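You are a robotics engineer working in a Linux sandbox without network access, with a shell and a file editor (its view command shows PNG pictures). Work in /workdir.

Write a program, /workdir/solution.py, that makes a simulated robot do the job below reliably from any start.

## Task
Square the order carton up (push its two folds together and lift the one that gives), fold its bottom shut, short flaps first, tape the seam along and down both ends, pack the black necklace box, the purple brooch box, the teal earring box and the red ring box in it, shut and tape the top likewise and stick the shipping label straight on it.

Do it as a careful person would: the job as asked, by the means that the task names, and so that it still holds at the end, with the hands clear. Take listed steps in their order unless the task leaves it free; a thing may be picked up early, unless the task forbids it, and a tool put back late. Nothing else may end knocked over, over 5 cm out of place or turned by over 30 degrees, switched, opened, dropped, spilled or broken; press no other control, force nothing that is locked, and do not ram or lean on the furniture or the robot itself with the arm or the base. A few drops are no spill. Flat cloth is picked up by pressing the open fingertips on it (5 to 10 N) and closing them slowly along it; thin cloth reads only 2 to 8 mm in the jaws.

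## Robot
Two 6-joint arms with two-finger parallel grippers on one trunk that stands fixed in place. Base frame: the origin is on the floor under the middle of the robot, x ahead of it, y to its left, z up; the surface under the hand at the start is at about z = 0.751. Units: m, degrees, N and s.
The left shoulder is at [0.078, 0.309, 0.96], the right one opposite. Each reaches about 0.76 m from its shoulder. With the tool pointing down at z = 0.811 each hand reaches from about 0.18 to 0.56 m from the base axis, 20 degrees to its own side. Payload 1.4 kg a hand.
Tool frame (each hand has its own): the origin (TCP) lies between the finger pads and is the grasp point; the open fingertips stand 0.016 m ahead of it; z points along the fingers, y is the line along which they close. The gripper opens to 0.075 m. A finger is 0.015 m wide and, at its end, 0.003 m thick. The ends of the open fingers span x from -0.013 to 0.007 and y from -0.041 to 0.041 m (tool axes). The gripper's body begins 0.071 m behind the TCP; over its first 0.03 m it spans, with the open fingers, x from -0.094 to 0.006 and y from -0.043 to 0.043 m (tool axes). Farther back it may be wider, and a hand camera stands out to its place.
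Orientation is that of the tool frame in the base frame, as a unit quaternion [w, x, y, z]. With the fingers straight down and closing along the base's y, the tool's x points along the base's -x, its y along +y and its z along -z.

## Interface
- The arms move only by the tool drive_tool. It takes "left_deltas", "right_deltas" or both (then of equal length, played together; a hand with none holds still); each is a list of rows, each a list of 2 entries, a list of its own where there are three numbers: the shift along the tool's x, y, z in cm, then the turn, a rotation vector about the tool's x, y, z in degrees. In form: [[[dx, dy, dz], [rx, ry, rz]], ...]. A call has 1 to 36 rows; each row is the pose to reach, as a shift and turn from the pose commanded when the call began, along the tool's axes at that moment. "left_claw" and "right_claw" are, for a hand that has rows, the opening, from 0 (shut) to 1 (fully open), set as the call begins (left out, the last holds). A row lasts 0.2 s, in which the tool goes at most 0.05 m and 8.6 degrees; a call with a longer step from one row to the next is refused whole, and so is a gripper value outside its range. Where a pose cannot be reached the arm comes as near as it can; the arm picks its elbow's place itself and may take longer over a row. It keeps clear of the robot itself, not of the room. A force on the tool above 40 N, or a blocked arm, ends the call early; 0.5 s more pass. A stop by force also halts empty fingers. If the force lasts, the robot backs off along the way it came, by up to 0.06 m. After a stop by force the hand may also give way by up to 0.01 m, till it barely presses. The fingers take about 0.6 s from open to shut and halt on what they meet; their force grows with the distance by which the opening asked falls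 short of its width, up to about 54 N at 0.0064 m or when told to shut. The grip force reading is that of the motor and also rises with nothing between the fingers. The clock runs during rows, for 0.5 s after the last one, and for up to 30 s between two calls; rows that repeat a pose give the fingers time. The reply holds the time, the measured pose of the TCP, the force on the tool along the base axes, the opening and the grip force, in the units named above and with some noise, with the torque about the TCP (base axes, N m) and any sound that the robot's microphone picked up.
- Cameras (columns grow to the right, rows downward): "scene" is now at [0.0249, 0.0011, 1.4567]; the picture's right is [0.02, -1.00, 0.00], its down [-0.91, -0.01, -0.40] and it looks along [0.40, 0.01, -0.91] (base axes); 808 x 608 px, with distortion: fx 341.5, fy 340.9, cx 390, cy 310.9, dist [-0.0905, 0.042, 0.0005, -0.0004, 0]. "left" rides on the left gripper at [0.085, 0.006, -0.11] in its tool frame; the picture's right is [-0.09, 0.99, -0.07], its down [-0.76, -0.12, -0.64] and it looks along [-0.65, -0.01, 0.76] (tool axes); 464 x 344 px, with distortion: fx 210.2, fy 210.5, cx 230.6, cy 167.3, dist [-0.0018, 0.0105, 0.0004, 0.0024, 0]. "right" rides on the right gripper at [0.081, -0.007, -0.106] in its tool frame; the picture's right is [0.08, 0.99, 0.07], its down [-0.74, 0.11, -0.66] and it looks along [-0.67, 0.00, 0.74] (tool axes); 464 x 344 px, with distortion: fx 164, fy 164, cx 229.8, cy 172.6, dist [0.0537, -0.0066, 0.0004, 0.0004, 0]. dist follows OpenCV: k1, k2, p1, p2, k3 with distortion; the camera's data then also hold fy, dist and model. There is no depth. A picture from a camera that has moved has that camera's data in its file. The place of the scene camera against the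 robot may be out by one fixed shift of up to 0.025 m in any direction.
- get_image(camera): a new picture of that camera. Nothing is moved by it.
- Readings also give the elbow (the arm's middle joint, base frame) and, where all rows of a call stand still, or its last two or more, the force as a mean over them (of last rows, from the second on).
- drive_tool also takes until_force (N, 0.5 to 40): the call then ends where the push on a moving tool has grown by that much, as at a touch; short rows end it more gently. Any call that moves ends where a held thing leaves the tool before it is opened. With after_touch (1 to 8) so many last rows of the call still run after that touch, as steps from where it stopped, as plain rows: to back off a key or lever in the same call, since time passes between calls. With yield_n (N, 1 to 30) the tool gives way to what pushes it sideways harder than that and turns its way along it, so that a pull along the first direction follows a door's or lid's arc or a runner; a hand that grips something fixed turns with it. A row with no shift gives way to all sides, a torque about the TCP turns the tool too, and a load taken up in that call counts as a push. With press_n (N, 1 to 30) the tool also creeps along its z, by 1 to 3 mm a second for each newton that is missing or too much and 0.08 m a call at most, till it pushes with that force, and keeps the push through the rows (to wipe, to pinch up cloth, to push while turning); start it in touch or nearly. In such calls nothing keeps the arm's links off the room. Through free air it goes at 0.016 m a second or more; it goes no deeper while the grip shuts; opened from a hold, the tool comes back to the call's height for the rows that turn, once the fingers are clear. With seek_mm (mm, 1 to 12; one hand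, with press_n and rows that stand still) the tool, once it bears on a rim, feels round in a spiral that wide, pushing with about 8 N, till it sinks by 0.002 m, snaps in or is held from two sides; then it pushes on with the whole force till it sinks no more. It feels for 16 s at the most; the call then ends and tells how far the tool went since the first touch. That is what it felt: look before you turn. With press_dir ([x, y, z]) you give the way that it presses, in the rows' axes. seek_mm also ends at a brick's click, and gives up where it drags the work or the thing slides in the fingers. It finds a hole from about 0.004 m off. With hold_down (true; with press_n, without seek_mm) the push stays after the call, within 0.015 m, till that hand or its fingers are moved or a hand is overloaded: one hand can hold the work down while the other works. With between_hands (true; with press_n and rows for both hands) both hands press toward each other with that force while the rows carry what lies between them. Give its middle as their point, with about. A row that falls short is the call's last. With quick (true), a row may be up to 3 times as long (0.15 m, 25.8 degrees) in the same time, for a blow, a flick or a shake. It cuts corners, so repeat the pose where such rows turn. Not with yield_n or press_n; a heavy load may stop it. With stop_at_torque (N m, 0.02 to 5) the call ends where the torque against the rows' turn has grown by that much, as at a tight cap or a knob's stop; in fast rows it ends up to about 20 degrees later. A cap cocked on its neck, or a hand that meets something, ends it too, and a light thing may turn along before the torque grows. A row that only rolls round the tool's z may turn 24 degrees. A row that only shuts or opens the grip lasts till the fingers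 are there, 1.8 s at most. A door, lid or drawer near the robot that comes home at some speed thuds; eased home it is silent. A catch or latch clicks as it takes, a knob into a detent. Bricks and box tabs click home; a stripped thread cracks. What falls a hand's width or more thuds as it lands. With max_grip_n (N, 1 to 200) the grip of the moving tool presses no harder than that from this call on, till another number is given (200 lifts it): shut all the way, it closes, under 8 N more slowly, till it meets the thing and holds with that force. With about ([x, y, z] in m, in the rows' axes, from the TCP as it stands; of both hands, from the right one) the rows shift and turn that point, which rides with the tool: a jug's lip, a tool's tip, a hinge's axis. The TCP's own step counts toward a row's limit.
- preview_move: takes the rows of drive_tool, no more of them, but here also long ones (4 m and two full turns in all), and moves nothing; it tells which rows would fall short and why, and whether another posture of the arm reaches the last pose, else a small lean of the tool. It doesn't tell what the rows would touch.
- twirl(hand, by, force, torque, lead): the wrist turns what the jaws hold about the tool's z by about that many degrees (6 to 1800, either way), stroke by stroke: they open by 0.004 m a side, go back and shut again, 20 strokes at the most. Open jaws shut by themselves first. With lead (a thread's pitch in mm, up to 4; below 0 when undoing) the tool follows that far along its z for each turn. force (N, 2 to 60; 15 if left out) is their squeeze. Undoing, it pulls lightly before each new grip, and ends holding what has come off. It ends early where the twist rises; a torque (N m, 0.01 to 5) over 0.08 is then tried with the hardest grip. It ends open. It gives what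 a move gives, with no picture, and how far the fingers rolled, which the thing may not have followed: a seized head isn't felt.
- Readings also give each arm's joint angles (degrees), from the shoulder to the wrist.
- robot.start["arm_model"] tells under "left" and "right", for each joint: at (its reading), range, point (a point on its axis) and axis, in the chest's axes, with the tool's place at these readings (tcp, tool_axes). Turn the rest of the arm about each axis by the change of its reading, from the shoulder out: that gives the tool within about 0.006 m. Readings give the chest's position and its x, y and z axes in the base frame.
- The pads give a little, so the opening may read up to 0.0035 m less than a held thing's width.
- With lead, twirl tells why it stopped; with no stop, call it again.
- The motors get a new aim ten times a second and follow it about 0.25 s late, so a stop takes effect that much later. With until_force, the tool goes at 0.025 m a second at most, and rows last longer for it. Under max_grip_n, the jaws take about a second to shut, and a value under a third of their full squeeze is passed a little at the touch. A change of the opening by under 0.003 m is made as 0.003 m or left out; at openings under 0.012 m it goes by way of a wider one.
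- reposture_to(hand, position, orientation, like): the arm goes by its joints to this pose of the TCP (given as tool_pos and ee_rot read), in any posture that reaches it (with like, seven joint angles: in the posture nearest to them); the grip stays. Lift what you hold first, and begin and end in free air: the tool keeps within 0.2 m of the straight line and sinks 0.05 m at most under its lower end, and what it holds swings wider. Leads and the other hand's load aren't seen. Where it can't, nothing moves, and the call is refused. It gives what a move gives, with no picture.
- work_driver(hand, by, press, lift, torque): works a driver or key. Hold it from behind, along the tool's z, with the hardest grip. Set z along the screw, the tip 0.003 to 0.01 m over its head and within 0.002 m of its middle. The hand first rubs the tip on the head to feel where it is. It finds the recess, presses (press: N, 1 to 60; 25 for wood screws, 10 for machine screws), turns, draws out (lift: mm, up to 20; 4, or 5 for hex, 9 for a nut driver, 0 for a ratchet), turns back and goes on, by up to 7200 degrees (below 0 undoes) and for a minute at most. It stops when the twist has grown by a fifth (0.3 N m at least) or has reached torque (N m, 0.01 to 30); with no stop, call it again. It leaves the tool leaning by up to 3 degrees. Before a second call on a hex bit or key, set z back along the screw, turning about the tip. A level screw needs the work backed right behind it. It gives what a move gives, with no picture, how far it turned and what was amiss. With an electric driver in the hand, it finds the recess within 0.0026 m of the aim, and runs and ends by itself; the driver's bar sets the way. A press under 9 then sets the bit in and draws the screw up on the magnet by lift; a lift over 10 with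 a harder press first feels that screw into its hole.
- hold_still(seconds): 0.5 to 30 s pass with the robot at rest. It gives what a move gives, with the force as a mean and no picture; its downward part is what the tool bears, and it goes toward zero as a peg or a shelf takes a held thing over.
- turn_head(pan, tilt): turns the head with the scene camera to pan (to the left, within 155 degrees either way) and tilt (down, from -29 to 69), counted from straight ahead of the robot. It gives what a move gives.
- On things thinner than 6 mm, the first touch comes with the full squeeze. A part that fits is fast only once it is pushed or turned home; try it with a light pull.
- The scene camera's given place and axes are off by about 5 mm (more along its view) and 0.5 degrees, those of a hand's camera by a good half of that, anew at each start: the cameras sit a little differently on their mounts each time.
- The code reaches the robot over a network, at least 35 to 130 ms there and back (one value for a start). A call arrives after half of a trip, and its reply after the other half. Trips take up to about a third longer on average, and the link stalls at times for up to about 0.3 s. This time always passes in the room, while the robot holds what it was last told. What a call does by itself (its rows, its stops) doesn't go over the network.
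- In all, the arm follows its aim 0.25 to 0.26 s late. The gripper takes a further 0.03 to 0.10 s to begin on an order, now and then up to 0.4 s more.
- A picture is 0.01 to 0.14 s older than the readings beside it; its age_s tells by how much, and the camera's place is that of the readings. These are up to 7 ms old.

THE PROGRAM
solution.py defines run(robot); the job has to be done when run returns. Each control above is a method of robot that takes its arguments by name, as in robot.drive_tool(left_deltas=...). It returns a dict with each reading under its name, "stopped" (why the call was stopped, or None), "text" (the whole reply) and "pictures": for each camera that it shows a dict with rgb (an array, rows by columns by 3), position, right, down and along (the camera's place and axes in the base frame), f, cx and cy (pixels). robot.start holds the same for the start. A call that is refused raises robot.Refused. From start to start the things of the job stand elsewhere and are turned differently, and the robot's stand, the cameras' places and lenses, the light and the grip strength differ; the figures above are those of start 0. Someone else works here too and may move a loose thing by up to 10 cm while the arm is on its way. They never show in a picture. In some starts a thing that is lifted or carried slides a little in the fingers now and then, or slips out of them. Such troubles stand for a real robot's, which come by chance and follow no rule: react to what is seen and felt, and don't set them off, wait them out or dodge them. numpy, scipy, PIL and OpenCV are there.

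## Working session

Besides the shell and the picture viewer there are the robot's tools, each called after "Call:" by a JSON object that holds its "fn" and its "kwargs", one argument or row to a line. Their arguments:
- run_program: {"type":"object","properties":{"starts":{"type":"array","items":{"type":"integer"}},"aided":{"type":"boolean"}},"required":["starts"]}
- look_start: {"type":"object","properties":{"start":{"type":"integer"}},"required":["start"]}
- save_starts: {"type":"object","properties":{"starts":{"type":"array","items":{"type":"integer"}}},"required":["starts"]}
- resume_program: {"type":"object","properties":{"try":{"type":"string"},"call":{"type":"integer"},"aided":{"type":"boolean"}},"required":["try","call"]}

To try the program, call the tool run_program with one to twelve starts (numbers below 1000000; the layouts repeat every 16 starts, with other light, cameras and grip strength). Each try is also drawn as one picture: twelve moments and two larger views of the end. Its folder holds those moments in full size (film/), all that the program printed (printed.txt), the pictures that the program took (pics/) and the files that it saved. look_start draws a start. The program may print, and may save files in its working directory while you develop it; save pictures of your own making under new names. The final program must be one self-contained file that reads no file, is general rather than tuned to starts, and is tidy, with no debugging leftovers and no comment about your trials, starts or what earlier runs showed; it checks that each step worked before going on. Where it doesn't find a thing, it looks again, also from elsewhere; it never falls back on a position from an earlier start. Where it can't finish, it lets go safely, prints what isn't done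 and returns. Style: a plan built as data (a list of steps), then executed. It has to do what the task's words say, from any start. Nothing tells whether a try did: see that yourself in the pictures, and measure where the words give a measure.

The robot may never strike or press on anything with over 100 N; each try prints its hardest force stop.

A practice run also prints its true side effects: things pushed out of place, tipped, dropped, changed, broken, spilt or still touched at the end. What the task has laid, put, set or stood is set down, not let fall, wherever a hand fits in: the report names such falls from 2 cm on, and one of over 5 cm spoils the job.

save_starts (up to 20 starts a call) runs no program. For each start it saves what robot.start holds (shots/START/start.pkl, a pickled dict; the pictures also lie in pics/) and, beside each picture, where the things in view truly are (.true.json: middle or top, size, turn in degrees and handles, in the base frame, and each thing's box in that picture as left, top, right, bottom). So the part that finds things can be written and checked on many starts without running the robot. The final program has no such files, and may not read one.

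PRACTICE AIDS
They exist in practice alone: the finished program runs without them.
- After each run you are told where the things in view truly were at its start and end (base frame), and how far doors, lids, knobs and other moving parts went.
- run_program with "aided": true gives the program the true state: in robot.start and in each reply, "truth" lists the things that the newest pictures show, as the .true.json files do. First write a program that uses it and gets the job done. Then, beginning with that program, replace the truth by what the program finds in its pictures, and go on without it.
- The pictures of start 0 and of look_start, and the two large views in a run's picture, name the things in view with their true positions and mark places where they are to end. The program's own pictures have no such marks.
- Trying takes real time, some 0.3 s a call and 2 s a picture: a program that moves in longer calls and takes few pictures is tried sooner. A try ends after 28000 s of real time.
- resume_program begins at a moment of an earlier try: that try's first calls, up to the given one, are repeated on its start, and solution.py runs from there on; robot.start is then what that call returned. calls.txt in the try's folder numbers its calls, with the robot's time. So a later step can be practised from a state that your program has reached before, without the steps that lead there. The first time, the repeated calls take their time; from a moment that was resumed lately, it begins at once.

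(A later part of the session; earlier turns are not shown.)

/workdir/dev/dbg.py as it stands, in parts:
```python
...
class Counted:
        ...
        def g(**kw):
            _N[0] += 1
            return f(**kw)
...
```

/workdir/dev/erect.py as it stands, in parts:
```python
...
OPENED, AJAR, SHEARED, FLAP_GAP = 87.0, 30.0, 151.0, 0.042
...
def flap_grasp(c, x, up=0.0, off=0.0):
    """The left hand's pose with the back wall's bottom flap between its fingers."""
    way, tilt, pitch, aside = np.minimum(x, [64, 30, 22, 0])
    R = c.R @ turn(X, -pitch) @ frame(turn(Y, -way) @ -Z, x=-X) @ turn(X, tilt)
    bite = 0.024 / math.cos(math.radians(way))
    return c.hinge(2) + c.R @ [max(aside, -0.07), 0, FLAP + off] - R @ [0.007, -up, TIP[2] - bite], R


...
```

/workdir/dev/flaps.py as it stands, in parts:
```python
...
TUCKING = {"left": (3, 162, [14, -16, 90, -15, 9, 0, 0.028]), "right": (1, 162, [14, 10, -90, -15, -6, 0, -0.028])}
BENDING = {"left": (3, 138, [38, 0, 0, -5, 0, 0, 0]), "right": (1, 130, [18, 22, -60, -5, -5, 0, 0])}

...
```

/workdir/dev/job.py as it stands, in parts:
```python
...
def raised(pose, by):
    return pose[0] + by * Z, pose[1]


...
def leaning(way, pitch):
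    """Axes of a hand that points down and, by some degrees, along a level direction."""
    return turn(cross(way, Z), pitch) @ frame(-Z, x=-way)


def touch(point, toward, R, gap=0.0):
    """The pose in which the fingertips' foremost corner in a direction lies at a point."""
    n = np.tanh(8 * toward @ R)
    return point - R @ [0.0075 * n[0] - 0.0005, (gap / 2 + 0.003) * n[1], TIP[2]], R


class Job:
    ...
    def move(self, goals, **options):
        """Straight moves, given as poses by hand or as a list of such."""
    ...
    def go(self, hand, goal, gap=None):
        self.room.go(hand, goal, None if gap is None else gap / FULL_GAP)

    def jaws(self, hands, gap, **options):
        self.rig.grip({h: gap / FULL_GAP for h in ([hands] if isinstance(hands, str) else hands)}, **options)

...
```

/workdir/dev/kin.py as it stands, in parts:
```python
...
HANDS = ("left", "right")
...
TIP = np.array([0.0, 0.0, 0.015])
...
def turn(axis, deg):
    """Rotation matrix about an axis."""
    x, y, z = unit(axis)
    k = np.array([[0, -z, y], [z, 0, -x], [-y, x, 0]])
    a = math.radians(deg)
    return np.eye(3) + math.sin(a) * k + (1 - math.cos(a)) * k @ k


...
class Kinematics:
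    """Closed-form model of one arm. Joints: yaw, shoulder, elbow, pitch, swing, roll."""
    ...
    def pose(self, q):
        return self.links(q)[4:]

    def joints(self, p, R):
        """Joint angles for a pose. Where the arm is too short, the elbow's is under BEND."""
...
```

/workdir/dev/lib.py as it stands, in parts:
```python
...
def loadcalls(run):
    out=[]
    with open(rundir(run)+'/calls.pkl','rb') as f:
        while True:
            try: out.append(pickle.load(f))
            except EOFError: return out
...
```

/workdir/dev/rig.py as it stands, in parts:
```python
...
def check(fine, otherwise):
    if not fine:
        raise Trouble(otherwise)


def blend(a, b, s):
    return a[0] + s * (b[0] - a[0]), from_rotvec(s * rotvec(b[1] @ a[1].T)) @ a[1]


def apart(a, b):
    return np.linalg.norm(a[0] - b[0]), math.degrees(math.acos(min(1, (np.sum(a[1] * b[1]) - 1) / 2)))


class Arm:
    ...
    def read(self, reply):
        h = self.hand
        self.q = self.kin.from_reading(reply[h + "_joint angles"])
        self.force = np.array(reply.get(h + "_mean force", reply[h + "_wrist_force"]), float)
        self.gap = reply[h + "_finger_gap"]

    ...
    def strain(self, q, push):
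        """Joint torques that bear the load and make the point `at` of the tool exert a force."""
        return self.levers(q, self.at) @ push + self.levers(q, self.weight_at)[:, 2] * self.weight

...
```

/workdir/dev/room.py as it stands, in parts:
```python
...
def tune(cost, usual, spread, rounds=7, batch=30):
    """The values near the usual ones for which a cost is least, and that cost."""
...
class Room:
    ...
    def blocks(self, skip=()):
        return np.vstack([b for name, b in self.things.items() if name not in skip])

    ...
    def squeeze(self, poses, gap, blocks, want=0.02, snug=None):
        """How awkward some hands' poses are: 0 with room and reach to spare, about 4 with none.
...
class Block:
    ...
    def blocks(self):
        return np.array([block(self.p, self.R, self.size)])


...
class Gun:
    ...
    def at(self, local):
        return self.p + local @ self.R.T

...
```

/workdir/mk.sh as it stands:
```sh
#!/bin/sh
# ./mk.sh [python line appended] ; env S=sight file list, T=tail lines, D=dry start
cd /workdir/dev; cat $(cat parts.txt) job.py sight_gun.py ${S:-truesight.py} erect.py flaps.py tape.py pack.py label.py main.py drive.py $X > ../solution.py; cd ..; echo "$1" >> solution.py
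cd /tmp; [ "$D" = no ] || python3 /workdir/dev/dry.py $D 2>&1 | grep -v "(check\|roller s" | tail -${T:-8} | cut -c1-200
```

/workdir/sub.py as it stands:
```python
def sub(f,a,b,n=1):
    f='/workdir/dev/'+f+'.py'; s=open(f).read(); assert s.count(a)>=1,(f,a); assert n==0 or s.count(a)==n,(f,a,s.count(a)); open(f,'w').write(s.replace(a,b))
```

```bash
cd /workdir && cat dev/pack.py dev/label.py dev/dbg.py dev/dry.py dev/lib.py dev/sol.py
```

```text
# ---------------------------------------------------------------- packing

# Where a box is set down in the carton (along, across), at which end the hand's camera is, the hand's pitch and lean,
# the grip's offset from the box's middle, and how far the box is then slid across.
Slot = namedtuple("Slot", "along across end pitch lean offset slide")
SLOTS = {"black necklace box": Slot(-0.03, 0.01, -1, 16, 11, -0.007, -0.052),
         "purple brooch box": Slot(-0.048, 0.02, -1, 15, 17, -0.02, 0),
         "teal earring box": Slot(0.052, 0.015, 1, 17, 13, -0.014, 0.03),
         "red ring box": Slot(0.068, -0.014, 1, 7, -7, -0.003, 0)}
BOX_GRIP, BOX_ROOM = 18, 0.022


def box_grasp(box, way, pitch, offset, lean=0.0, deep=0.0):
    R = turn(Z, way) @ box.R
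    return box.p + R @ [offset, 0, box.size[2] / 2 - deep], R @ turn(X, lean) @ turn(Y, -pitch) @ frame(-Z, x=X)


def grasp_ways(box):
    return range(0, 360, 90 if box.size[0] == box.size[1] else 180)


def grasp_cost(job, hand, name, box, pose):
    room = job.room
    others, table = room.blocks([name, "table"]), np.array(room.things["table"])
    return sum(room.squeeze({hand: p}, min(FULL_GAP, box.size[1] + BOX_ROOM), others, 0.015, table) for p in (pose, raised(pose, 0.06)))


def grasp_to_pack(job, name, box):
    holds = [(way, SLOTS[name].pitch, SLOTS[name].offset, 0, -0.002) for way in grasp_ways(box)]
    return min((grasp_cost(job, "right", name, box, box_grasp(box, *hold)), hold) for hold in holds)


def grasp_to_pass(job, name, box):
    found = [(tune(lambda x: grasp_cost(job, "left", name, box, box_grasp(box, way, *x)),
                   [-10, 0, 0], [15, (box.size[0] - 0.04) / 6, 5], 4, 12), way) for way in grasp_ways(box)]
    return min((cost, (way, *x)) for (x, cost), way in found)


def check_held(job, hand, name):
    check(abs(job.arm[hand].gap + 0.001 - job.things[name].size[1]) < 0.005, f"the {name} is not between the fingers")


def pick_box(job, hand, name, choose):
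    for _ in range(4):
        box = job.things[name]
        hold = choose(job, name, box)[1]
        job.go(hand, raised(box_grasp(box, *hold), 0.06), min(FULL_GAP, box.size[1] + BOX_ROOM))
        pose = box_grasp(see_box(job, name, hand), *hold)
        if (np.array(apart(pose, box_grasp(box, *hold))) < [0.01, 8]).all():
            break
    else:
        raise Trouble(f"the {name} does not lie still")
    job.move({hand: [raised(pose, 0.035), pose]}, step=0.015)
    job.jaws(hand, 0, max_grip_n=BOX_GRIP)
    check_held(job, hand, name)
    job.room.carry(hand, name)
    job.move({hand: raised(pose, 0.05)}, step=0.015)
    return hold


def move_box(job, name, usual, handy):
    """The left hand sets a box down near a place (x, y, yaw); if handy, so that the right hand can take it."""
    hold, box = pick_box(job, "left", name, grasp_to_pass), job.things[name]

    def laid(x):
        return Block([x[0], x[1], box.p[2]], turn(Z, x[2]), box.size)

    x, _ = tune(lambda x: (grasp_cost(job, "left", name, laid(x), box_grasp(laid(x), 0, *hold[1:3])) + 3 * job.crowding(laid(x), name)
                           + (handy and grasp_to_pack(job, name, laid(x))[0])), usual, [0.03, 0.035, 20], 6, 20)
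    pose = box_grasp(laid(x), 0, *hold[1:3])
    job.go("left", raised(pose, 0.05))
    check_held(job, "left", name)
    job.move({"left": pose}, step=0.012)
    job.jaws("left", box.size[1] + 0.018, max_grip_n=200)
    job.room.drop("left")
    job.move({"left": raised(pose, 0.05)})
    job.note(name, laid(x))
    job.park("left")
    see_box(job, name)


def make_room(job):
    """Put aside the boxes that lie where the carton is to be squared up."""
    needed = Block([*FOR_SQUARING[:2], job.room.level], turn(Z, FOR_SQUARING[2]), [LENGTH, WIDTH, DEPTH]).blocks()
    for name in BOXES:
        if distances(filled(job.things[name].blocks()), needed).min() < 0.02:
            move_box(job, name, [0.37, 0.2, 180], handy=False)


def pack_box(job, name):
    slot = SLOTS[name]
    if grasp_to_pack(job, name, see_box(job, name))[0] > 2:
        move_box(job, name, [0.39, job.carton.p[1] + 0.23, 130], handy=True)
    c = see_carton(job)
    pick_box(job, "right", name, grasp_to_pack)
    _, width, height = job.things[name].size

    def inside(along, across, up, lean, behind):
        R = turn(X, lean)
        return (c.p + c.R @ ([along, across, up - DEPTH / 2 - 0.002] + R[:, 2] * behind),
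                c.R @ R @ turn(Y, -slot.end * slot.pitch) @ frame(-Z, x=slot.end * X))

    def fingertip(across, up=0.0):
        return inside(slot.along - slot.end * 0.006, across, height - 0.004 + up, 3 + 280 * across, TIP[2])

    along, low = slot.along + slot.end * slot.offset, 0.013 + abs(math.sin(math.radians(slot.lean))) * width / 2 + height / 2
    way_in = [inside(*key, height / 2 + 0.002) for key in (
        (along - 0.1 * slot.along, 0, 0.19 + height / 2, 8), (along, slot.across / 2, low + 0.07, (slot.lean + 8) / 2),
        (along, slot.across, low + 0.025, slot.lean), (along, slot.across, low, slot.lean))]
    job.go("right", way_in[0])
    check_held(job, "right", name)
    job.move({"right": way_in[1:]}, step=0.012)
    job.jaws("right", width + 0.011, max_grip_n=200)
    job.room.drop("right")
    job.move({"right": way_in[2]}, step=0.012)
    if slot.slide:
        side = np.sign(slot.slide)
        first, last = slot.across - side * (width / 2 + 0.011), slot.across + slot.slide - side * (width / 2 + 0.004)
        job.move({"right": fingertip(slot.across, 0.026)}, step=0.01)
        job.jaws("right", 0)
        job.move({"right": [fingertip(first, 0.026), fingertip(first)]}, step=0.01)
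        if side > 0:
            job.move({"right": [fingertip(last), fingertip(last - 0.006, 0.025)]}, step=0.01)
        else:
            for k in (0.35, 0.7, 1):
                spread = inside(slot.along + 0.006, first + k * (0.016 - first), height - 0.004, 13 - 5 * k, TIP[2])
                job.move({"right": spread}, step=0.004, claws={"right": 0.95 * k})
            job.jaws("right", 0.03)
    job.move({"right": way_in[1::-1]}, step=0.02)
    check(is_packed(job, name), f"the {name} is not in the carton")
    job.park("right")


# ---------------------------------------------------------------- the label

LABEL_BITE = 0.014


def pinch_label(point, way, askew, pitch, gap=0.0):
    """The left hand's pose with its lower fingertip at a point."""
    R = leaning(turn(Z, askew) @ way, pitch) @ turn(Z, -90)
    return point - R @ (TIP + gap / 2 * Y), R


def take_label(job):
    """Pinch the label where it stands out from the feeder. Returns the angle between it and the fingers."""
    room, label = job.room, see_label(job)
    way = label.R[:, 0] * np.sign(label.R[0, 0])
    grip, blocks = label.p - (LABEL[0] / 2 - LABEL_BITE) * way, room.blocks(["label", "feeder"])
    x, _ = tune(lambda x: sum(room.squeeze({"left": pinch_label(grip - back * way, way, *x)}, 0.03, blocks) for back in (0, 0.04)),
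                [0, 80], [8, 5], 4, 15)
    job.go("left", pinch_label(grip - 0.045 * way, way, *x), 0.03)
    check(np.linalg.norm(see_label(job).p - label.p) < 0.006, "the label has been moved")
    job.move({"left": pinch_label(grip, way, *x)}, step=0.01)
    job.rig.settle("left")
    job.jaws("left", 0, rows=4, max_grip_n=200)
    del room.things["label"]
    job.move({"left": pinch_label(grip + 0.05 * Z, way, *x)}, step=0.006)
    job.move({"left": pinch_label(grip + 0.11 * Z, way, x[0], 77)}, step=0.015)
    return x[0]


def stick_label(job):
    """The left hand lays the label on the lid, far edge first; the right pins it while the left peels off, and presses it on."""
    room, c = job.room, see_carton(job)
    u, v = c.R[:, 0], c.R[:, 1]
    spot, free = c.lid - 0.025 * v, LABEL[0] - LABEL_BITE
    askew, amiss = take_label(job), NONE

    def lay(slope, pitch, shift=NONE, gap=0.0):
        tip = spot + LABEL[0] / 2 * u - turn(v, slope) @ u * free
        return pinch_label(tip + shift - amiss, u, askew, pitch, gap)

    def press(x, along, across=0.0, up=0.0):
        return touch(spot + along * u + across * v + up * Z, -Z, leaning(turn(Z, x[0]) @ X, x[1]) @ turn(Z, x[2]))

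    for _ in range(3):
        job.move({"left": lay(28, 77, 0.02 * Z)})
        p, R = job.arm["left"].pose
        far_edge, yaw = see_held_label(job, p + R @ TIP, u)
        error, twist = (far_edge - spot - LABEL[0] / 2 * u) * LEVEL, yaw - bearing(u)
        if np.linalg.norm(error) < 0.004 and abs(twist) < 1.5:
            break
        askew, amiss = askew - twist, amiss + error - free * math.radians(twist) * v
    blocks = room.blocks(["carton"])
    x, _ = tune(lambda x: room.squeeze({"left": lay(3, 66), "right": press(x, 0.025)}, 0, blocks), [20, 10, 0], [30, 15, 40], 4, 15)
    job.move({"left": [lay(28, 77), lay(20, 74), lay(12, 70), lay(7, 67), lay(4, 66)]}, step=0.005)
    job.go("right", press(x, 0.025, 0, 0.04), 0)
    job.move({"right": press(x, 0.025)}, step=0.012)
    job.bear(right=-6 * Z)
    job.move({"left": lay(3, 66, gap=0.014)}, claws={"left": 0.016 / FULL_GAP}, rest=2)
    job.move({"left": lay(3, 66, -0.04 * u, 0.016)}, step=0.004)
    job.move({"left": lay(3, 66, 0.03 * Z - 0.07 * u, 0.016)})
    job.park("left")
    job.bear(right=NONE)
    job.move({"right": press(x, 0.025, 0, 0.008)})
    dabs = [(along, across, up) for along in np.linspace(0.047, -0.047, 6) for across in (-0.018, 0.018) for up in (0.008, 0, 0, 0, 0, 0.008)]
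    job.move({"right": [press(x, *dab) for dab in dabs]}, push={"right": [NONE, NONE, -7 * Z, -7 * Z, NONE, NONE] * (len(dabs) // 6)})
    job.move({"right": press(x, *dabs[-1][:2], 0.05)})
    job.park()
    see_label(job)

import os, pickle, time, json
np.set_printoptions(precision=3, suppress=True, linewidth=200)
_LOG = open('log.txt', 'w') if '/runs/' in os.getcwd() else None
_CALLS = []
TRUTH = {}
_N = [0, 0]
def log(*a):
    print(*a, file=_LOG, flush=True)
FRESH = []
def note_truth(reply):
    if sum('flap' in t['name'] for t in reply.get('truth') or []) >= 2: FRESH[:] = reply['truth']
    for t in reply.get('truth') or []:
        TRUTH[t['name']] = t
_LAST = {}
def carton_state(reply):
    s = []
    for t in reply.get('truth') or []:
        n = t['name']
        if n in ('order carton back wall', 'order carton right wall') and any(o['name'] == 'order carton left wall' for o in reply['truth']): continue
        if 'now' in t: w = '%s=%s' % (''.join(w[0] for w in n.split()[2:]) if 'back' not in n else 'k' + ''.join(w[0] for w in n.split()[3:]), ('%.1f' if 1 < abs(t['now']) < 4 else '%.0f') % t['now']); w = w.replace('=-0', '=0')
        elif n == 'order carton': w = 'C%s y%g t%g' % (t['centre'], t['yaw'], t['tilt'])
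        elif n in ('red tape gun', 'shipping label'): w = '%s%s y%g t%g' % (n.split()[-1], t['centre'], t['yaw'], t['tilt'])
        else: continue
        if _LAST.get(n, w.split('=')[0] + '=0') != w: s.append(w.replace(', ', ','))
        _LAST[n] = w
    return ' '.join(sorted(s))
class Counted:
    def __init__(s, robot, n0=0): s._r = robot; s.start = robot.start; s.Refused = robot.Refused; _N[0] = n0
    def __getattr__(s, k):
        f = getattr(s._r, k)
        def g(**kw):
            _N[0] += 1
            return f(**kw)
        return g
def _i(v): return '[' + ' '.join('%d' % round(x) for x in v) + ']'
def after_call(rig, call, reply):
    if not _LOG: return
    note_truth(reply)
    _CALLS.append(dict(n=_N[0], call=call, reply={k: v for k, v in reply.items() if k != 'pictures'}, arms={h: dict(a.__dict__, kin=None) for h, a in rig.arm.items()}))
    with open('calls.pkl', 'ab') as f: pickle.dump(_CALLS[-1], f)
    s = '#%d t=%.0f' % (_N[0], reply['clock'])
    for h, a in rig.arm.items():
        if h + '_deltas' in call:
            s += ' %s%s e%s f%s g%.1f' % (h[0], _i(1000 * a.pose[0]), _i(1000 * (a.pose[0] - a.aim[0])), _i(a.felt), 1000 * a.gap)
    extra = [l for l in reply['text'].split('\n') if not l.startswith(('left_', 'right_', 'clock', 'chest', 'head pan', 'left joints', 'right joints'))]
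    log(s, ' / '.join(extra), carton_state(reply))
def after_look(rig, view, reply):
    if not _LOG: return
    note_truth(reply)
    name = '%03d%s' % (_N[0], view.camera[0])
    cv2.imwrite(name + '.png', np.ascontiguousarray(view.rgb[..., ::-1]))
    pickle.dump(dict(view=dict(view.__dict__, rgb=None), truth=reply.get('truth'), arms={h: dict(a.__dict__, kin=None) for h, a in rig.arm.items()}), open(name + '.pkl', 'wb'))
    log('PIC', name, carton_state(reply))
def checkpoint(rig, name, **extra):
    if not _LOG: return
    pickle.dump(dict(n=_N[0], mount=rig.mount, seat=rig.seat, arms={h: dict(a.__dict__, kin=None) for h, a in rig.arm.items()}, truth=TRUTH, extra=extra), open('ck%d.pk' % _N[0], 'wb'))
    log('CHECKPOINT', name, _N[0])
def rdir(run):
    import glob
    return '/workdir/runs/%03d_start%d' % run if isinstance(run, tuple) else glob.glob('/workdir/runs/%03d_*' % run)[0]
def restore(robot, run, n, base=None):
    import glob
    f = glob.glob(rdir(run) + '/ck%d.pk' % n)
    if not f and not base: base = run, max(k for k in (int(os.path.basename(f)[2:-3]) for f in glob.glob(rdir(run) + '/ck*.pk')) if k < n)
    d = pickle.load(open(f[0] if f else rdir(base[0]) + '/ck%d.pk' % base[1], 'rb'))
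    if not f:
        f = open(rdir(run) + '/calls.pkl', 'rb')
        while True:
            c = pickle.load(f); d['truth'].update({t['name']: t for t in c['reply'].get('truth') or []})
            if c['n'] == n: d['arms'] = c['arms']; break
    r = Counted(robot, n)
    if 'left_joint angles' not in r.start: r.start = r.hold_still(seconds=0.5)
    rig = Rig(r); rig.seat = d['seat']; rig.mount = d['mount']; TRUTH.update(d['truth'])
    for h, a in rig.arm.items(): a.__dict__.update({k: v for k, v in d['arms'][h].items() if k != 'kin'})
    if hasattr(type(robot), 'DRY'): robot.adopt(rig, d['truth'])
    return rig, d['extra']
DOWN = frame(-Z, -X)
def lean(hand, p, pitch, roll=0):
    """tool leaning out in the arm's own plane"""
    d = np.array(p)[:2] - Kinematics(hand).base[:2]
    return turn(Z, math.degrees(math.atan2(d[1], d[0]))) @ turn(Y, -pitch) @ DOWN @ turn(Z, roll)
def wall(): return TRUTH['order carton left wall']['now']
OFF = np.array([-.0035, .0005, -.0025])
def folds(z0):
    T = TRUTH
    u = turn(Z, T['order carton']['yaw']) @ X; v = np.cross(Z, u)
    A = np.array(T['order carton']['centre']) + OFF - 0.105 * u; A[2] = z0
    return A, u, v
def wait(g, s):
    r = g.take(g.robot.hold_still(seconds=s)); note_truth(r); log('wait', s, carton_state(r))
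def bye(g):
    g.robot.turn_head(pan=150, tilt=-25)
def vp(arm, eye, target, low=0.8, off=22):
    best = None
    for r in range(0, 360, 10):
        d = np.array(target) - eye
        R = turn(d, r) @ frame(d, x=[0.3, 0.2, 1]) @ turn(Y, off); pose = np.array(eye) - R @ [0.083, 0, -0.108], R
        m = min(arm.margin(pose), 30) - abs(arm.joints(pose)[5]) * 0.05 if arm.margin(pose) > 0 else -99
        if pose[0][2] > low and (best is None or m > best[0]): best = m, pose
    if best[0] < 0: log('VP margin', best[0], eye)
    return best[1]
def piv(n): return np.array(TRUTH['order carton ' + n]['pivot']) + OFF
def axis(n): return unit(TRUTH['order carton ' + n]['axis'])
def true_carton(g, work='bottom'):
    """carton from the truth in the last reply"""
    T = {t['name'][13:]: t for t in FRESH or TRUTH.values() if 'pivot' in t}
    names = ['front', 'right', 'back', 'left']; th = 90
    for n in ('left wall', 'right wall', 'back wall'):
        if 'order carton ' + n in TRUTH and th == 90: th = TRUTH['order carton ' + n]['now'] if n[0] != 'b' else 180 - TRUTH['order carton ' + n]['now']
    for n in ('left wall', 'right wall', 'back wall'):
        if n in T: th = T[n]['now'] if n[0] != 'b' else 180 - T[n]['now']
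    m = Carton([0, 0, 0], np.eye(3), th); a, b, P, Q = [], [], [], []
    for i, s in enumerate(names):
        if s + ' wall' in T: a.append(Z); b.append(T[s + ' wall']['axis'])
        for e, en in enumerate(('bottom', 'top')):
            n = f'{s} {en} flap'
            m.flaps[e, i] = TRUTH.get('order carton ' + n, {'now': 0})['now']
            if n in T: a.append(m.side(i)[1] * (2 * e - 1)); b.append(T[n]['axis']); P.append(m.hinge(i, e)); Q.append(T[n]['pivot'])
    P, Q = np.array(P), np.array(Q)
    R = Rot.align_vectors(np.vstack([b, 10 * (Q - Q.mean(0))]), np.vstack([a, 10 * (P - P.mean(0))]))[0].as_matrix()
    p = Q.mean(0) - R @ P.mean(0) + OFF
    if work == 'bottom': return Carton(p, R, th, m.flaps)
    return Carton(p, R @ turn(X, 180), 180 - th, m.flaps[::-1][:, [2, 1, 0, 3]])
def true_gun():
    t = TRUTH['red tape gun']; R = turn(Z, t['yaw'])
    return Gun(np.array(t['centre']) + OFF + R @ [0.039, 0.008, 0], R)
def true_room(g, z0):
    room = Room(g, z0)
    for n, t in TRUTH.items():
        if 'size' in t and (n.endswith(' box') or 'label' in n): room.things[n] = [block(np.array(t['centre']) + OFF, turn(Z, t.get('yaw', 0)), t['size'])]
    if 'red tape gun' in TRUTH: room.things['gun'] = true_gun().blocks()
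    room.things['back'] = [block([TRUTH['label feeder']['centre'][0] + 0.31, 0, z0 + 0.2], np.eye(3), [0.4, 2, 0.4])]
    return room
def bearing(v): return math.degrees(math.atan2(v[1], v[0]))
def sweep(g, ps, **k): return g.line({h: [p[h] for p in ps] for h in ps[0]}, **{'step': 0.02, **k})
def peek(g, room, h, eye, target):
    A = g.arm[h]; blocks = room.blocks(); other = room.other(h)
    def cost(q):
        if (q < A.kin.LOW + 6).any() or (q > A.kin.HIGH - 6).any() or q[2] < 25: return 1e4
        p, R = A.true_pose(q, 0); e = p + R @ [0.083, 0, -0.108]; d = R @ turn(Y, -25) @ Z
        b = room.balls(h, q); k = min((distances(b[:, :3], blocks) - b[:, 3]).min(), room.between(b, other))
        return np.sum((e - eye) ** 2) / 0.02 ** 2 + np.sum((d - unit(target - e)) ** 2) / 0.08 ** 2 + 300 * max(0, 1 - k / 0.035) ** 2
    q, k = tune(cost, A.USUAL, [40, 30, 35, 50, 50, 70], 16, 60); log('peek', q, k)
    room.go(h, q); g.robot.hold_still(seconds=0.5); return g.look(h)
import sys
VERBOSE = bool(os.environ.get('V'))
_tune, _squeeze, _WHY = tune, Room.squeeze, [None]
def tune(cost, usual, spread, *a, **k):
    x, c = _tune(cost, usual, spread, *a, **k); _WHY[0] = []
    if c > 0.7: cost(x)
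    why, _WHY[0] = _WHY[0], None; f = sys._getframe(1)
    if c > 0.7 and f.f_code.co_name not in ('grasp_to_pass', '<genexpr>') or VERBOSE: log('  tune', f.f_code.co_name, '[' + ' '.join('%.3g' % v if abs(v) < 1 else '%.0f' % v for v in np.round(x, 3)) + ']', '%.1f' % c, ' '.join('%d:%s' % (i, w) for i, w in enumerate(why) if w))
    return x, c
def _why(room, poses, gap, blocks, want=0.02, snug=None):
    c = _squeeze(room, poses, gap, blocks, want, snug)
    if _WHY[0] is not None:
        s, sh = [], []
        for h, pose in poses.items() if c > 0.4 else ():
            m = room.rig.arm[h].margin(pose)
            if m < 9: s.append('%sm%.0f' % (h[0], m))
            if m <= 0: continue
            b = room.balls(h, room.rig.arm[h].joints(pose), gap[h] if isinstance(gap, dict) else gap); sh.append(b)
            d = (distances(b[:, :3], blocks) - b[:, 3]).min()
            if d < 0.7 * want: s.append('%s>%s%.0f' % (h[0], min(room.things, key=lambda n: abs((distances(b[:, :3], np.array(room.things[n])) - b[:, 3]).min() - d))[:5], 1000 * d))
            if snug is not None:
                back = TIP[2] - (b[:, :3] - pose[0]) @ pose[1][:, 2]; e = np.clip(np.abs(back) / 4 - 0.007, -0.005, 0.012) + b[:, 3] - distances(b[:, :3], snug); i = e.argmax()
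                if e[i] > 0.003: s.append('%ssnug%.0f@%.0f' % (h[0], 1000 * (distances(b[i:i + 1, :3], snug)[0] - b[i, 3]), 1000 * back[i]))
        if len(sh) == 2 and room.between(*sh) < 0.018: s.append('arms%.0f' % (1000 * room.between(*sh)))
        _WHY[0].append(','.join(s))
    return c
Room.squeeze = _why
if not _LOG:
    def check(fine, otherwise):
        if not fine: log('  (check:', otherwise + ')')
# dry run of solution.py on a purely kinematic robot
import sys, pickle, runpy, numpy as np
S = runpy.run_path('/workdir/solution.py'); globals().update({k: v for k, v in S.items() if not k.startswith('__')})
class Dry:
    DRY = 1
    class Refused(Exception): pass
    def __init__(s, n):
        s.start = pickle.load(open(f'/workdir/shots/{n}/start.pkl', 'rb')); s.kin = {h: Kinematics(h) for h in HANDS}
        s.pose = {h: s.kin[h].pose(s.kin[h].from_reading(s.start['arm_model'][h]['at'])) for h in HANDS}; s.gap = dict(left=.075, right=.075); s.t = 0; s.truth = []; s.n = 0
    def adopt(s, rig, truth):
        s.pose = {h: a.sent for h, a in rig.arm.items()}; s.truth = list(truth.values())
    def reply(s):
        r = dict(s.start, stopped=None, text='', clock=s.t, truth=s.truth); s.n += 1
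        for h in HANDS:
            q = s.kin[h].joints(*s.pose[h]); d = s.kin[h].side
            r[h + '_joint angles'] = [-d * q[0], q[1], 0, q[2], q[3], d * q[4] + 90, -d * q[5]]; r[h + '_finger_gap'] = s.gap[h]
        return r
    def drive_tool(s, **k):
        for h in HANDS:
            if h + '_deltas' in k:
                rows = k[h + '_deltas']; assert 1 <= len(rows) <= 36; p, R = s.pose[h]; last = p, R; m = 3 if k.get('quick') else 1
                for d, r in rows:
                    new = p + R @ d / 100, R @ from_rotvec(r); a, b = apart(last, new); last = new
                    if a > .05 * m or b > 8.6 * m: raise s.Refused('step too long')
                s.pose[h] = last
                if h + '_claw' in k: s.gap[h] = k[h + '_claw'] * .075
        s.t += .5 + .2 * len(rows); return s.reply()
    def hold_still(s, seconds): s.t += seconds; return s.reply()
    def get_image(s, camera): return s.reply()
    def turn_head(s, pan, tilt): return s.reply()
    def reposture_to(s, hand, position, orientation, like=None): s.pose[hand] = np.array(position), from_quat(orientation); return s.reply()
r = Dry(int(sys.argv[1]) if len(sys.argv) > 1 else 3); run(r); print('dry ok: %d calls, %.0f s' % (r.n, r.t))
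# offline helper: loads the dev pieces into one namespace
import os, pickle, json, glob, sys
for _f in open('/workdir/dev/parts.txt').read().split():
    exec(compile(open('/workdir/dev/'+_f).read(), '/workdir/dev/'+_f, 'exec'))
def draw(im, view, segs, col=(0,255,0), sc=1):
    for a,b in segs:
        px=view.project(np.linspace(a,b,12))
        if np.abs(px).max()<3000: cv2.polylines(im,[np.round(((px+0.5)*sc-0.5)*16).astype(np.int32)],False,col,1,cv2.LINE_AA,4)
def big(view, sc=1):
    return cv2.resize(view.rgb,None,fx=sc,fy=sc,interpolation=cv2.INTER_CUBIC)
def sheet(ims, cols, name):
    h=max(i.shape[0] for i in ims); w=max(i.shape[1] for i in ims)
    M=np.zeros((h*((len(ims)+cols-1)//cols),w*cols,3),np.uint8)
    for k,i in enumerate(ims):
        if i.ndim==2: i=np.dstack([i]*3)
        M[k//cols*h:k//cols*h+i.shape[0],k%cols*w:k%cols*w+i.shape[1]]=i
    cv2.imwrite('/workdir/v/'+name+'.png',M[...,::-1])
def loop(P): return [(P[i],P[(i+1)%len(P)]) for i in range(len(P))]
def truth_of(s):
    d={}
    for k in (s%16,s%16+16):
      for c in ['scene','left','right']:
        for t in json.load(open(f'/workdir/shots/{k}/pics/000_{c}.true.json'))['things']: d[t['name']]=t
    return d
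def load(f): return pickle.load(open(f,'rb'))
def rundir(n): return '/workdir/runs/%03d_start%d'%n if isinstance(n,tuple) else glob.glob('/workdir/runs/%03d_*'%n)[0]
def SV(k): return (60+k%16//8,16+k%16)
def loadview(run,name):
    f=rundir(run)+'/'+name; d=load(f+'.pkl'); v=View.__new__(View); v.__dict__.update(d['view']); v.rgb=np.ascontiguousarray(cv2.imread(f+'.png')[...,::-1]); v.name=name
    v.truth={t['name']:t for t in d['truth'] or []}; v.arms={}
    for h in HANDS:
        a=Arm.__new__(Arm); a.__dict__.update(d['arms'][h]); a.kin=Kinematics(h); v.arms[h]=a
    if v.camera in HANDS and len(v.reading)==2:
        a=v.arms[v.camera]; (p0,R0),(pq,Rq),(p1,R1)=a.kin.pose(v.reading[0]),a.kin.pose(a.q),v.tool
        p=p0+R0@R1.T@(v.p-p1); R=R0@R1.T@v.R; v.p=p1+R1@Rq.T@(p-pq); v.R=R1@Rq.T@R
    return v
def viewnames(run): return sorted((os.path.basename(f)[:-4] for f in glob.glob(rundir(run)+'/[0-9]*[lrs].pkl')),key=lambda s:int(s[:-1]))
def loadcalls(run):
    out=[]
    with open(rundir(run)+'/calls.pkl','rb') as f:
        while True:
            try: out.append(pickle.load(f))
            except EOFError: return out
class FakeRobot:
    class Refused(Exception): pass
    def __init__(s,n=0): s.start=load(f'/workdir/shots/{n}/start.pkl')
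def ortho(v, o, e1, e2, r1, r2, res=0.0003):
    A,B=np.meshgrid(np.arange(r1[0],r1[1],res), np.arange(r2[1],r2[0],-res))
    px=v.project(o+A[...,None]*e1+B[...,None]*e2).astype(np.float32)
    im=cv2.remap(v.rgb,px,None,cv2.INTER_CUBIC)
    im=(255*(im/255.)**0.7).astype(np.uint8)
    for a in np.arange(math.ceil(r1[0]*100),r1[1]*100):
        for b in np.arange(math.ceil(r2[0]*100),r2[1]*100):
            p=(int((a/100-r1[0])/res),int((r2[1]-b/100)/res)); cv2.circle(im,p,2 if a%5==0 and b%5==0 else 1,(0,255,0) if a%5==0 or b%5==0 else (0,160,255),-1)
            if a%5==0 and b%5==0: cv2.putText(im,'%d,%d'%(a,b),p,0,0.4,(255,255,255))
    return im
# offline: load solution.py and the dry robot into this namespace
exec(open('/workdir/dev/dry.py').read().split("r = Dry(")[0].replace("S = runpy.run_path('/workdir/solution.py'); globals().update({k: v for k, v in S.items() if not k.startswith('__')})", "exec(compile(open('/workdir/solution.py').read(), '/workdir/solution.py', 'exec'))"))
exec('import glob\ndef draw' + open('/workdir/dev/lib.py').read().split('def draw')[1])
def dryjob(n): TRUTH.clear(); FRESH.clear(); return resumed(Dry(n), SV(n), 42)[0]
def teleport(job):
    def go(hand, goal, claw=None):
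        a = job.arm[hand]; a.want = a.q = a.joints(goal) if isinstance(goal, tuple) else np.array(goal, float); a.sent = job.rig.robot._r.pose[hand] = a.kin.pose(a.q)
        if claw is not None: job.rig.grip({hand: claw})
    job.room.go = go
```

```bash
cd /workdir && cat lg; for s in 33 34 37 43; do echo "== $s"; ./lg 66/$s "2 0" 9 220; done
```

```text
#!/bin/sh
# ./lg run/start from-pattern [lines] [width]
d=$(ls -d /workdir/runs/0*${1%/*}_start${1#*/} | tail -1); sed -n "/^>> ${2:-1 0}/,\$p" $d/log.txt | grep -v "^CHECKPOINT" | sed 's/ *$//; s/  */ /g' | cut -c1-${4:-200} | head -${3:-70}
== 33
>> 2 0 stand_carton_up
 grasp [ 65.973 24.386 12.894 -0.06 0.417 -0.195 -59.607]
#69 t=97 l[298 -249 820] e[0 2 -2] f[0 -1 0] g41.7
#70 t=98 l[330 -249 819] e[-3 1 -3] f[1 -1 -1] g41.7 C[0.464,-0.145,0.748] y-86 t0 lw=35
#71 t=100 l[331 -250 819] e[-2 0 -3] f[0 0 0] g0.0 C[0.463,-0.145,0.748] y-86 t0 lw=34
#72 t=104 l[472 -207 1011] e[0 -1 -3] f[0 1 0] g0.0
#73 t=105 l[473 -206 973] e[0 0 -1] f[1 -1 -1] g0.0
#74 t=106 l[473 -207 973] e[0 0 0] f[1 -1 -1] g30.0
#75 t=107 l[469 -199 1014] e[0 0 -3] f[0 1 0] g30.0
== 34
>> 2 0 stand_carton_up
 grasp [ 69.257 24.047 17.048 -0.071 0.411 -0.18 -62.499]
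#96 t=155 l[303 -355 813] e[-3 0 -1] f[1 -2 -1] g41.8
#97 t=156 l[337 -349 811] e[-3 -1 -3] f[1 0 0] g41.8 C[0.447,-0.223,0.756] y-74 t0
#98 t=157 l[339 -348 810] e[-1 0 -4] f[0 1 0] g0.0
#99 t=161 l[459 -192 1019] e[2 1 -4] f[-1 1 1] g0.0
#100 t=163 l[458 -192 981] e[1 2 -2] f[0 -1 0] g0.0
#101 t=164 l[458 -192 979] e[1 1 -4] f[0 -1 0] g29.9
#102 t=165 l[453 -187 1025] e[0 -1 -3] f[-1 2 1] g29.9
== 37
>> 2 0 stand_carton_up
 grasp [ 60.411 17.642 7.195 -0.058 0.441 -0.146 -61.274]
#86 t=126 l[357 -344 846] e[-3 -1 2] f[1 -1 0] g42.2
#87 t=128 l[393 -340 842] e[-1 0 -2] f[1 -1 0] g42.2
#88 t=129 l[394 -340 843] e[0 0 -1] f[1 -1 -1] g1.9 C[0.497,-0.213,0.799] y-90 t17 ftf=1.5 kbf=-7 lw=21
#89 t=133 l[494 -153 1014] e[-2 2 -10] f[-1 1 2] g1.9 C[0.362,-0.148,0.902] y-61 t88 ftf=1.4 kbf=-1 lw=51
#90 t=134 l[497 -154 983] e[1 0 -1] f[1 -1 0] g1.9 C[0.363,-0.15,0.878] y-61 t91 ftf=1.5 kbf=1.1 ktf=1 lw=50
#91 t=136 l[496 -155 984] e[0 0 0] f[0 -1 0] g30.0 C[0.362,-0.15,0.877] y-61 t90
#92 t=137 l[491 -147 1024] e[-1 0 -5] f[-1 1 1] g30.0
== 43
>> 2 0 stand_carton_up
 grasp [ 66.534 24.725 -3.416 -0.066 0.429 -0.164 -83.128]
#84 t=141 l[345 -130 840] e[-1 3 0] f[3 -7 -4] g41.6
#85 t=143 l[379 -141 838] e[-2 1 -2] f[1 -2 -1] g41.6
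#86 t=144 l[379 -142 839] e[-1 0 -1] f[1 -1 -1] g1.9 C[0.526,-0.063,0.799] y-111 t22 ftf=1 kbf=-5 lw=30
#87 t=148 l[477 -187 1013] e[-2 1 -8] f[-1 2 1] g1.9 C[0.353,-0.15,0.898] y-83 t89 kbf=-1.1 lw=54
#88 t=149 l[479 -186 986] e[0 1 6] f[0 -1 0] g1.9 C[0.355,-0.144,0.882] y-83 t94 ftf=1.2 kbf=5 ktf=1 lw=50 rbf=-1
#89 t=150 l[478 -186 985] e[0 2 4] f[0 -1 0] g30.0 C[0.351,-0.157,0.874] y-82 t90 kbf=0
#90 t=151 l[476 -180 1028] e[-1 -1 3] f[0 1 0] g30.0
```

```bash
cd /workdir && for s in 37 38 43; do echo "== $s"; ./lg 66/$s "3 5" 12 260; done; grep -n "bear\|f\[.* -1[0-9]\]\|f\[.* -2[0-9]\]" runs/066_start37/log.txt | tail -5 | cut -c1-220
```

```text
== 37
>> 3 5 tape_seam
PIC 153r
 held [-0.1 -0.2 -0.1] [ 0. 0.009 -0. ] 0.029 mm 0.74
#154 t=256 r[526 -367 1061] e[-2 3 -4] f[0 0 1] g21.8 gun[0.535,-0.386,1.024] y-49 t90
#155 t=258 l[400 -192 966] e[7 -7 31] f[1 -1 -24] g40.0 stops so far: 1 / stopped in row 3 (left hand): the arm was blocked (hand on something outside); the commanded pose is now the measured one fbf=74 gun[0.523,-0.384,1.006] y-134 t87 kbf=72
#156 t=259 l[398 -190 955] e[2 -2 7] f[-1 1 0] g40.0 stops so far: 1 fbf=69 gun[0.523,-0.385,1.006] y-134 t87 kbf=68 ktf=1.4 lbf=89 rbf=89
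TROUBLE tape_seam a move was stopped (stopped in row 3 (left hand): the arm was blocked (hand on something outside); the commanded pose is now the measured one) [1894, 1211] job.bear(left=-HOLD_DOWN * Z)
PIC 157s
>> end
#158 t=260 r[517 -367 1044] e[-11 4 -21] f[2 0 4] g21.8 stops so far: 1
#159 t=262 r[489 -362 1090] e[2 -8 -19] f[-4 1 7] g21.8 stops so far: 1 gun[0.496,-0.384,1.053] y-89 t87
#160 t=267 r[423 -608 816] e[-49 11 -22] f[4 3 2] g21.8 stops so far: 1 C[0.403,-0.29,0.877] y-38 t90 fbf=68 ftf=-1 gun[0.462,-0.579,0.818] y18 t6 ktf=1
== 38
>> 3 5 tape_seam
PIC 126r
 held [-6.7 0.3 -0.2] [-0. -0.678 0. ] 0.032 mm 0.81
#127 t=200 r[528 -349 1052] e[-3 0 -5] f[2 0 -1] g21.7 gun[0.54,-0.368,1.021] y-46 t91
#128 t=202 l[393 -180 960] e[4 -10 25] f[0 0 -23] g40.3 stops so far: 1 / stopped in row 3 (left hand): the arm was blocked (hand on something outside); the commanded pose is now the measured one C[0.367,-0.262,0.876] y-53 t90 fbf=76 gun[0.529,-0.367,1.002] y-
#129 t=203 l[391 -179 953] e[3 -4 8] f[0 1 -1] g40.3 stops so far: 1 fbf=69 kbf=71
TROUBLE tape_seam a move was stopped (stopped in row 3 (left hand): the arm was blocked (hand on something outside); the commanded pose is now the measured one) [1894, 1211] job.bear(left=-HOLD_DOWN * Z)
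PIC 130s
>> end
#131 t=204 r[520 -349 1034] e[-11 0 -23] f[3 1 2] g21.7 stops so far: 1 gun[0.529,-0.367,1.002] y-128 t88
#132 t=206 r[491 -344 1081] e[0 -8 -22] f[-1 1 4] g21.7 stops so far: 1 C[0.366,-0.261,0.876] y-53 t90 gun[0.5,-0.364,1.05] y-89 t87
#133 t=212 r[439 -538 819] e[-38 3 -19] f[4 3 0] g22.0 stops so far: 1 fbf=68 gun[0.468,-0.505,0.822] y27 t5
== 43
>> 3 5 tape_seam
PIC 151r
 held [-3.6 0.6 -1.8] [ 0. -0.135 -0. ] 0.034 mm 0.71
 tune tape_seam [39 87 0.03 -20] 2.2
#152 t=269 r[516 -415 1053] e[0 3 -4] f[0 -1 0] g21.9 gun[0.526,-0.434,1.021] y-48 t91 ktf=1.2 lbf=91
#153 t=270 l[399 -224 932] e[-3 0 -1] f[0 0 -21] g40.0 gun[0.526,-0.434,1.021] y-49 t91
PIC 154r
 held [-3.6 0.3 -1.5] [-0. -0.261 0. ] 0.028 mm 0.79
#155 t=271 r[512 -410 1054] e[0 0 -4] f[0 0 0] g21.9 gun[0.521,-0.43,1.022] y-58 t90
 roller s -138 c -1 z -46 tilt 86 F [-0.1 -0. 0.4]
#156 t=272 r[502 -395 1056] e[0 -1 -2] f[0 0 0] g21.9 gun[0.511,-0.415,1.024] y-61 t90
 roller s -120 c -3 z -44 tilt 85 F [-0. 0.4 0.5]
165:#141 t=236 l[393 -185 938] e[0 0 2] f[0 -1 -15] g40.0 r[390 -244 937] e[-7 5 0] f[1 -1 -1] g0.0  C[0.367,-0.277,0.877] y-56 t90
185:#155 t=258 l[400 -192 966] e[7 -7 31] f[1 -1 -24] g40.0 stops so far: 1 / stopped in row 3 (left hand): the arm was blocked (hand on something outside); the commanded pose is now the measured one fbf=74 gun[0.523,-0.
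187:TROUBLE tape_seam a move was stopped (stopped in row 3 (left hand): the arm was blocked (hand on something outside); the commanded pose is now the measured one) [1894, 1211] job.bear(left=-HOLD_DOWN * Z)
```

```bash
cd /workdir && cat > /tmp/a.py <<'E'
exec(open('/workdir/dev/sol.py').read())
rows=[]
for d in sorted(glob.glob('/workdir/runs/0[4-6]*_start*')):
    if not os.path.exists(d+'/calls.pkl'): continue
    n,s=os.path.basename(d).split('_start')
    try: C=loadcalls((int(n),int(s)))
    except Exception as e: continue
    for c in C:
        for h in HANDS:
            if h+'_deltas' not in c['call'] or c['call'][h+'_deltas']==0: continue
            a=c['arms'][h]; K=Kinematics(h); dq=K.joints(*a['sent'])-a['q']; dp=apart(a['sent'],K.pose(a['q']))
            st=c['reply'].get('stopped')
            if dp[0]>0.05 or st and 'blocked' in st and h in st: rows.append((dp[0],n,s,c['n'],h,dp[1],dq,st, np.linalg.norm(c['reply'][h+'_wrist_force'])))
rows.sort(key=lambda r:-r[0]); seen=set()
for r in rows:
    if (r[1],r[2],round(r[0]*300)) in seen: continue
    seen.add((r[1],r[2],round(r[0]*300)))
    if len(seen)<22 or r[7]: print('%.0f mm'%(1000*r[0]),r[1:5],'%.0f deg'%r[5],np.round(r[6],1),(r[7] or '')[20:60],'%.0f N'%r[8])
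E
python3 /tmp/a.py
```

```text
260 mm ('066', '37', 155, 'left') 47 deg [-0.4 10.   6.  31.5  1.4  0.3] ft hand): the arm was blocked (hand on s 8 N
241 mm ('066', '38', 128, 'left') 45 deg [-0.2  9.4  6.1 29.2  3.3  0.3] ft hand): the arm was blocked (hand on s 6 N
222 mm ('066', '43', 153, 'left') 38 deg [-0.1  9.4  6.3 22.7  2.5  0.2]  21 N
214 mm ('056', '3', 375, 'left') 37 deg [ 0.   8.9  5.8 22.4  0.6  0.5]  20 N
213 mm ('055', '3', 373, 'left') 37 deg [ 0.   8.9  5.8 22.2  0.5  0.5]  21 N
211 mm ('066', '44', 378, 'left') 37 deg [-0.1  8.9  6.  21.9  0.3  0.2]  21 N
209 mm ('066', '43', 403, 'left') 35 deg [-0.   9.1  5.9 20.3  1.5  0.2]  20 N
208 mm ('066', '44', 128, 'left') 38 deg [-0.2  8.6  6.5 22.4  2.4  0. ]  20 N
203 mm ('065', '0', 403, 'left') 35 deg [ 0.1  9.   6.  20.4  1.1  0.5]  20 N
199 mm ('053', '3', 365, 'left') 35 deg [-0.2  8.7  5.4 21.   3.3  0.3]  20 N
198 mm ('050', '3', 355, 'left') 35 deg [-0.1  8.2  5.8 21.   1.4  0.4]  21 N
190 mm ('065', '0', 153, 'left') 35 deg [-0.   8.1  6.2 21.   2.7  0.3]  22 N
187 mm ('065', '0', 422, 'left') 33 deg [ 0.3  9.1  5.9 17.3  7.8 -0.4]  22 N
183 mm ('049', '3', 352, 'left') 33 deg [ 1.3  8.4  5.4 18.4  6.3 -0.2]  21 N
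183 mm ('066', '43', 422, 'left') 31 deg [ 0.3  8.9  6.1 14.8  8.9 -0.3]  20 N
182 mm ('066', '44', 397, 'left') 33 deg [ 0.3  9.1  5.6 17.1  7.8 -0.1]  22 N
182 mm ('056', '3', 395, 'left') 32 deg [ 0.4  8.9  6.  16.4  7.8 -0.2]  21 N
181 mm ('055', '3', 393, 'left') 33 deg [ 0.1  8.9  5.6 17.   8.4 -0.3]  21 N
175 mm ('066', '44', 147, 'left') 34 deg [ 0.4  8.7  5.7 18.8  5.3  0.1]  20 N
170 mm ('065', '0', 172, 'left') 33 deg [ 0.4  8.7  5.5 17.5  7.9 -0.4]  20 N
166 mm ('066', '37', 141, 'left') 28 deg [-0.2  6.3  4.9 17.3  0.9 -0. ]  14 N
54 mm ('062', '6', 53, 'left') 13 deg [ -2.4   1.6   0.7 -13.8  -4.9  -3.5] eft hand): the force on the tool passed  3 N
53 mm ('050', '3', 347, 'right') 12 deg [-0.1  2.6  1.7  4.7 -8.6 -1.8] ft hand): the held thing left the tool;  1 N
```

```bash
cd /workdir && for s in 43 44; do ./lg 66/$s "11 0" 4 260; grep -o "gun\[[^ ]* y[-0-9]* t[0-9]*" runs/066_start$s/log.txt | sed -n '1p;$p'; ./lg 66/$s "3 6" 12 160 | grep gun | tail -1; done
```

```text
>> 11 0 straighten_gun
PIC 477s
TROUBLE straighten_gun the right arm is too short for a move [1939, 1204] job.go("right", raised(start, 0.06), 0)
PIC 478s
gun[0.549,-0.452,0.782] y15 t0
gun[0.559,-0.461,0.782] y40 t0
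#191 t=333 r[537 -497 843] e[1 1 0] f[0 0 0] g44.8 gun[0.561,-0.461,0.782] y40 t0
>> 11 0 straighten_gun
PIC 447s
TROUBLE straighten_gun the right arm is too short for a move [1939, 1204] job.go("right", raised(start, 0.06), 0)
PIC 448s
gun[0.604,-0.416,0.771] y3 t0
gun[0.614,-0.436,0.771] y39 t0
#165 t=273 r[591 -473 765] e[1 0 3] f[0 0 0] g44.8 gun[0.616,-0.431,0.771] y39 t0
```

```bash
cd /workdir && cat > /tmp/e.py <<'E'
from sub import sub
sub('rig', '''        for q, self.push in zip(path, pushes or [self.push] * len(path)):
''', '''        for q, push in zip(path, pushes or [self.push] * len(path)):
            self.push = push / max(1, np.abs(self.strain(q, push)[3:]).max() / self.WRIST_TORQUE)
''')
sub('rig', '''    GIVE = np.degrees(1 / np.array([80.0, 80, 80, 10, 10, 10]))
''', '''    GIVE = np.degrees(1 / np.array([80.0, 80, 80, 10, 10, 10]))
    WRIST_TORQUE = 3.6
''')
sub('erect', "87.0, 30.0, 151.0, 0.042", "87.0, 30.0, 151.0, 0.058")
sub('erect', '''def flap_grasp(c, x, up=0.0, off=0.0):
    """The left hand's pose with the back wall's bottom flap between its fingers."""
    way, tilt, pitch, aside = np.minimum(x, [64, 30, 22, 0])''', '''def flap_grasp(c, x, gap=0.0, off=0.0):
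    """The left hand's pose with the back wall's bottom flap between its fingers, near the lower one."""
    way, tilt, pitch, aside = np.minimum(x, [64, 26, 18, 0])''')
sub('erect', "R @ [0.007, -up, TIP[2] - bite]", "R @ [0.007, -0.35 * gap, TIP[2] - bite]")
sub('erect', "flap_grasp(opened, x[4:], 0.012, off)", "flap_grasp(opened, x[4:], FLAP_GAP, off)")
sub('erect', "flap_grasp(c, x[:4], 0.012, off)", "flap_grasp(c, x[:4], FLAP_GAP, off)")
sub('erect', '''    job.jaws("left", 0)
    job.move({"left": way[2:-1]})''', '''    job.jaws("left", 0)
    check(job.arm["left"].gap > 0.001, "the flap is not between the fingers")
    job.move({"left": way[2:-1]})''')
sub('tape', '''    home, spot = job.gun_home, np.array([-0.17, -0.037, -0.012])
    for _ in range(3):''', '''    room, home, spot = job.room, job.gun_home, np.array([-0.17, -0.037, -0.012])

    def stroke(x):
        R = leaning(turn(Z, x[0]) @ X, x[1]) @ turn(Z, x[2])
        start, end = (touch(g.at(spot - off * Y), g.R[:, 1], R) for g, off in ((gun, 0.015), (home, 0.005)))
        return [raised(start, 0.06), start, end, raised(blend(end, start, 0.1), 0.005), raised(end, 0.06)]

    for _ in range(3):''')
sub('tape', '''        start, end = (touch(g.at(spot - off * Y), g.R[:, 1], leaning(home.R[:, 0], 10)) for g, off in ((gun, 0.015), (home, 0.005)))
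        job.go("right", raised(start, 0.06), 0)
        job.move({"right": [start, end, raised(blend(end, start, 0.1), 0.005), raised(end, 0.06)]}, step=0.012)
''', '''        x, _ = tune(lambda x: sum(room.squeeze({"right": pose}, 0, room.blocks(["gun", "table"])) for pose in stroke(x)), [-15, 20, 0], [15, 8, 15], 4, 12)
        job.go("right", stroke(x)[0], 0)
        job.move({"right": stroke(x)[1:]}, step=0.012)
''')
E
PYTHONPATH=. python3 /tmp/e.py && D=11 T=12 ./mk.sh
```

```text
  tune fold_short_flaps [41 -0.181 -8 -5 -2 -0.109 0.001] 34.9 0:rm-16 1:rm6 3:rsnug-1@137
  tune fold_short_flaps [11 30 -73 -7 -9 -16 -0.008] 2.0 3:rsnug4@137
>> 9 2 trap_short_flaps
>> 9 3 fold_long_flaps
>> 9 4 take_gun
>> 9 5 tape_seam
>> 9 6 put_gun_back
>> 9 7 check_shut
>> 10 0 stick_label
>> 11 0 straighten_gun
ALL DONE
dry ok: 407 calls, 648 s
```

```bash
cd /workdir && sed -i 's/"right": (1, 130, \[18, 22, -60, -5, -5, 0, 0\])/"right": (1, 130, [12, 28, -70, -7, -8, -12, -0.006])/' dev/flaps.py && D=5 T=40 ./mk.sh | grep -v "^>>"
```

```text
   by left 0 1 [65.   0.   1.1] 0.0
   WATCH rm3@1849
  tune turn_carton_over [35 48 -15 45 55 -22 49 2 -12 63 56 -15 48 0.5 -0.2] 51.8 4:l>label11 5:l>feede13
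   by right 0 1 [25.   0.   1.1] 0.0
  tune move_box [0.375 -0.007 163] 3.6 1:lm6 4:r>teal 7
  packed black necklace box [-406 86 -34] yaw -9 0
  packed purple brooch box [-269 5 -32] yaw 50 0
  packed teal earring box [-261 130 -33] yaw -88 0
  packed red ring box [-350 183 -28] yaw -90 0
   WATCH rm2@2000
   by right 0 1 [25.   0.   1.1] 0.0
  tune fold_short_flaps [41 -0.285 -10 -5 0.294 0.73 0.003] 3.6 3:rsnug1@137
   WATCH rm3@1849
ALL DONE
dry ok: 409 calls, 646 s
```

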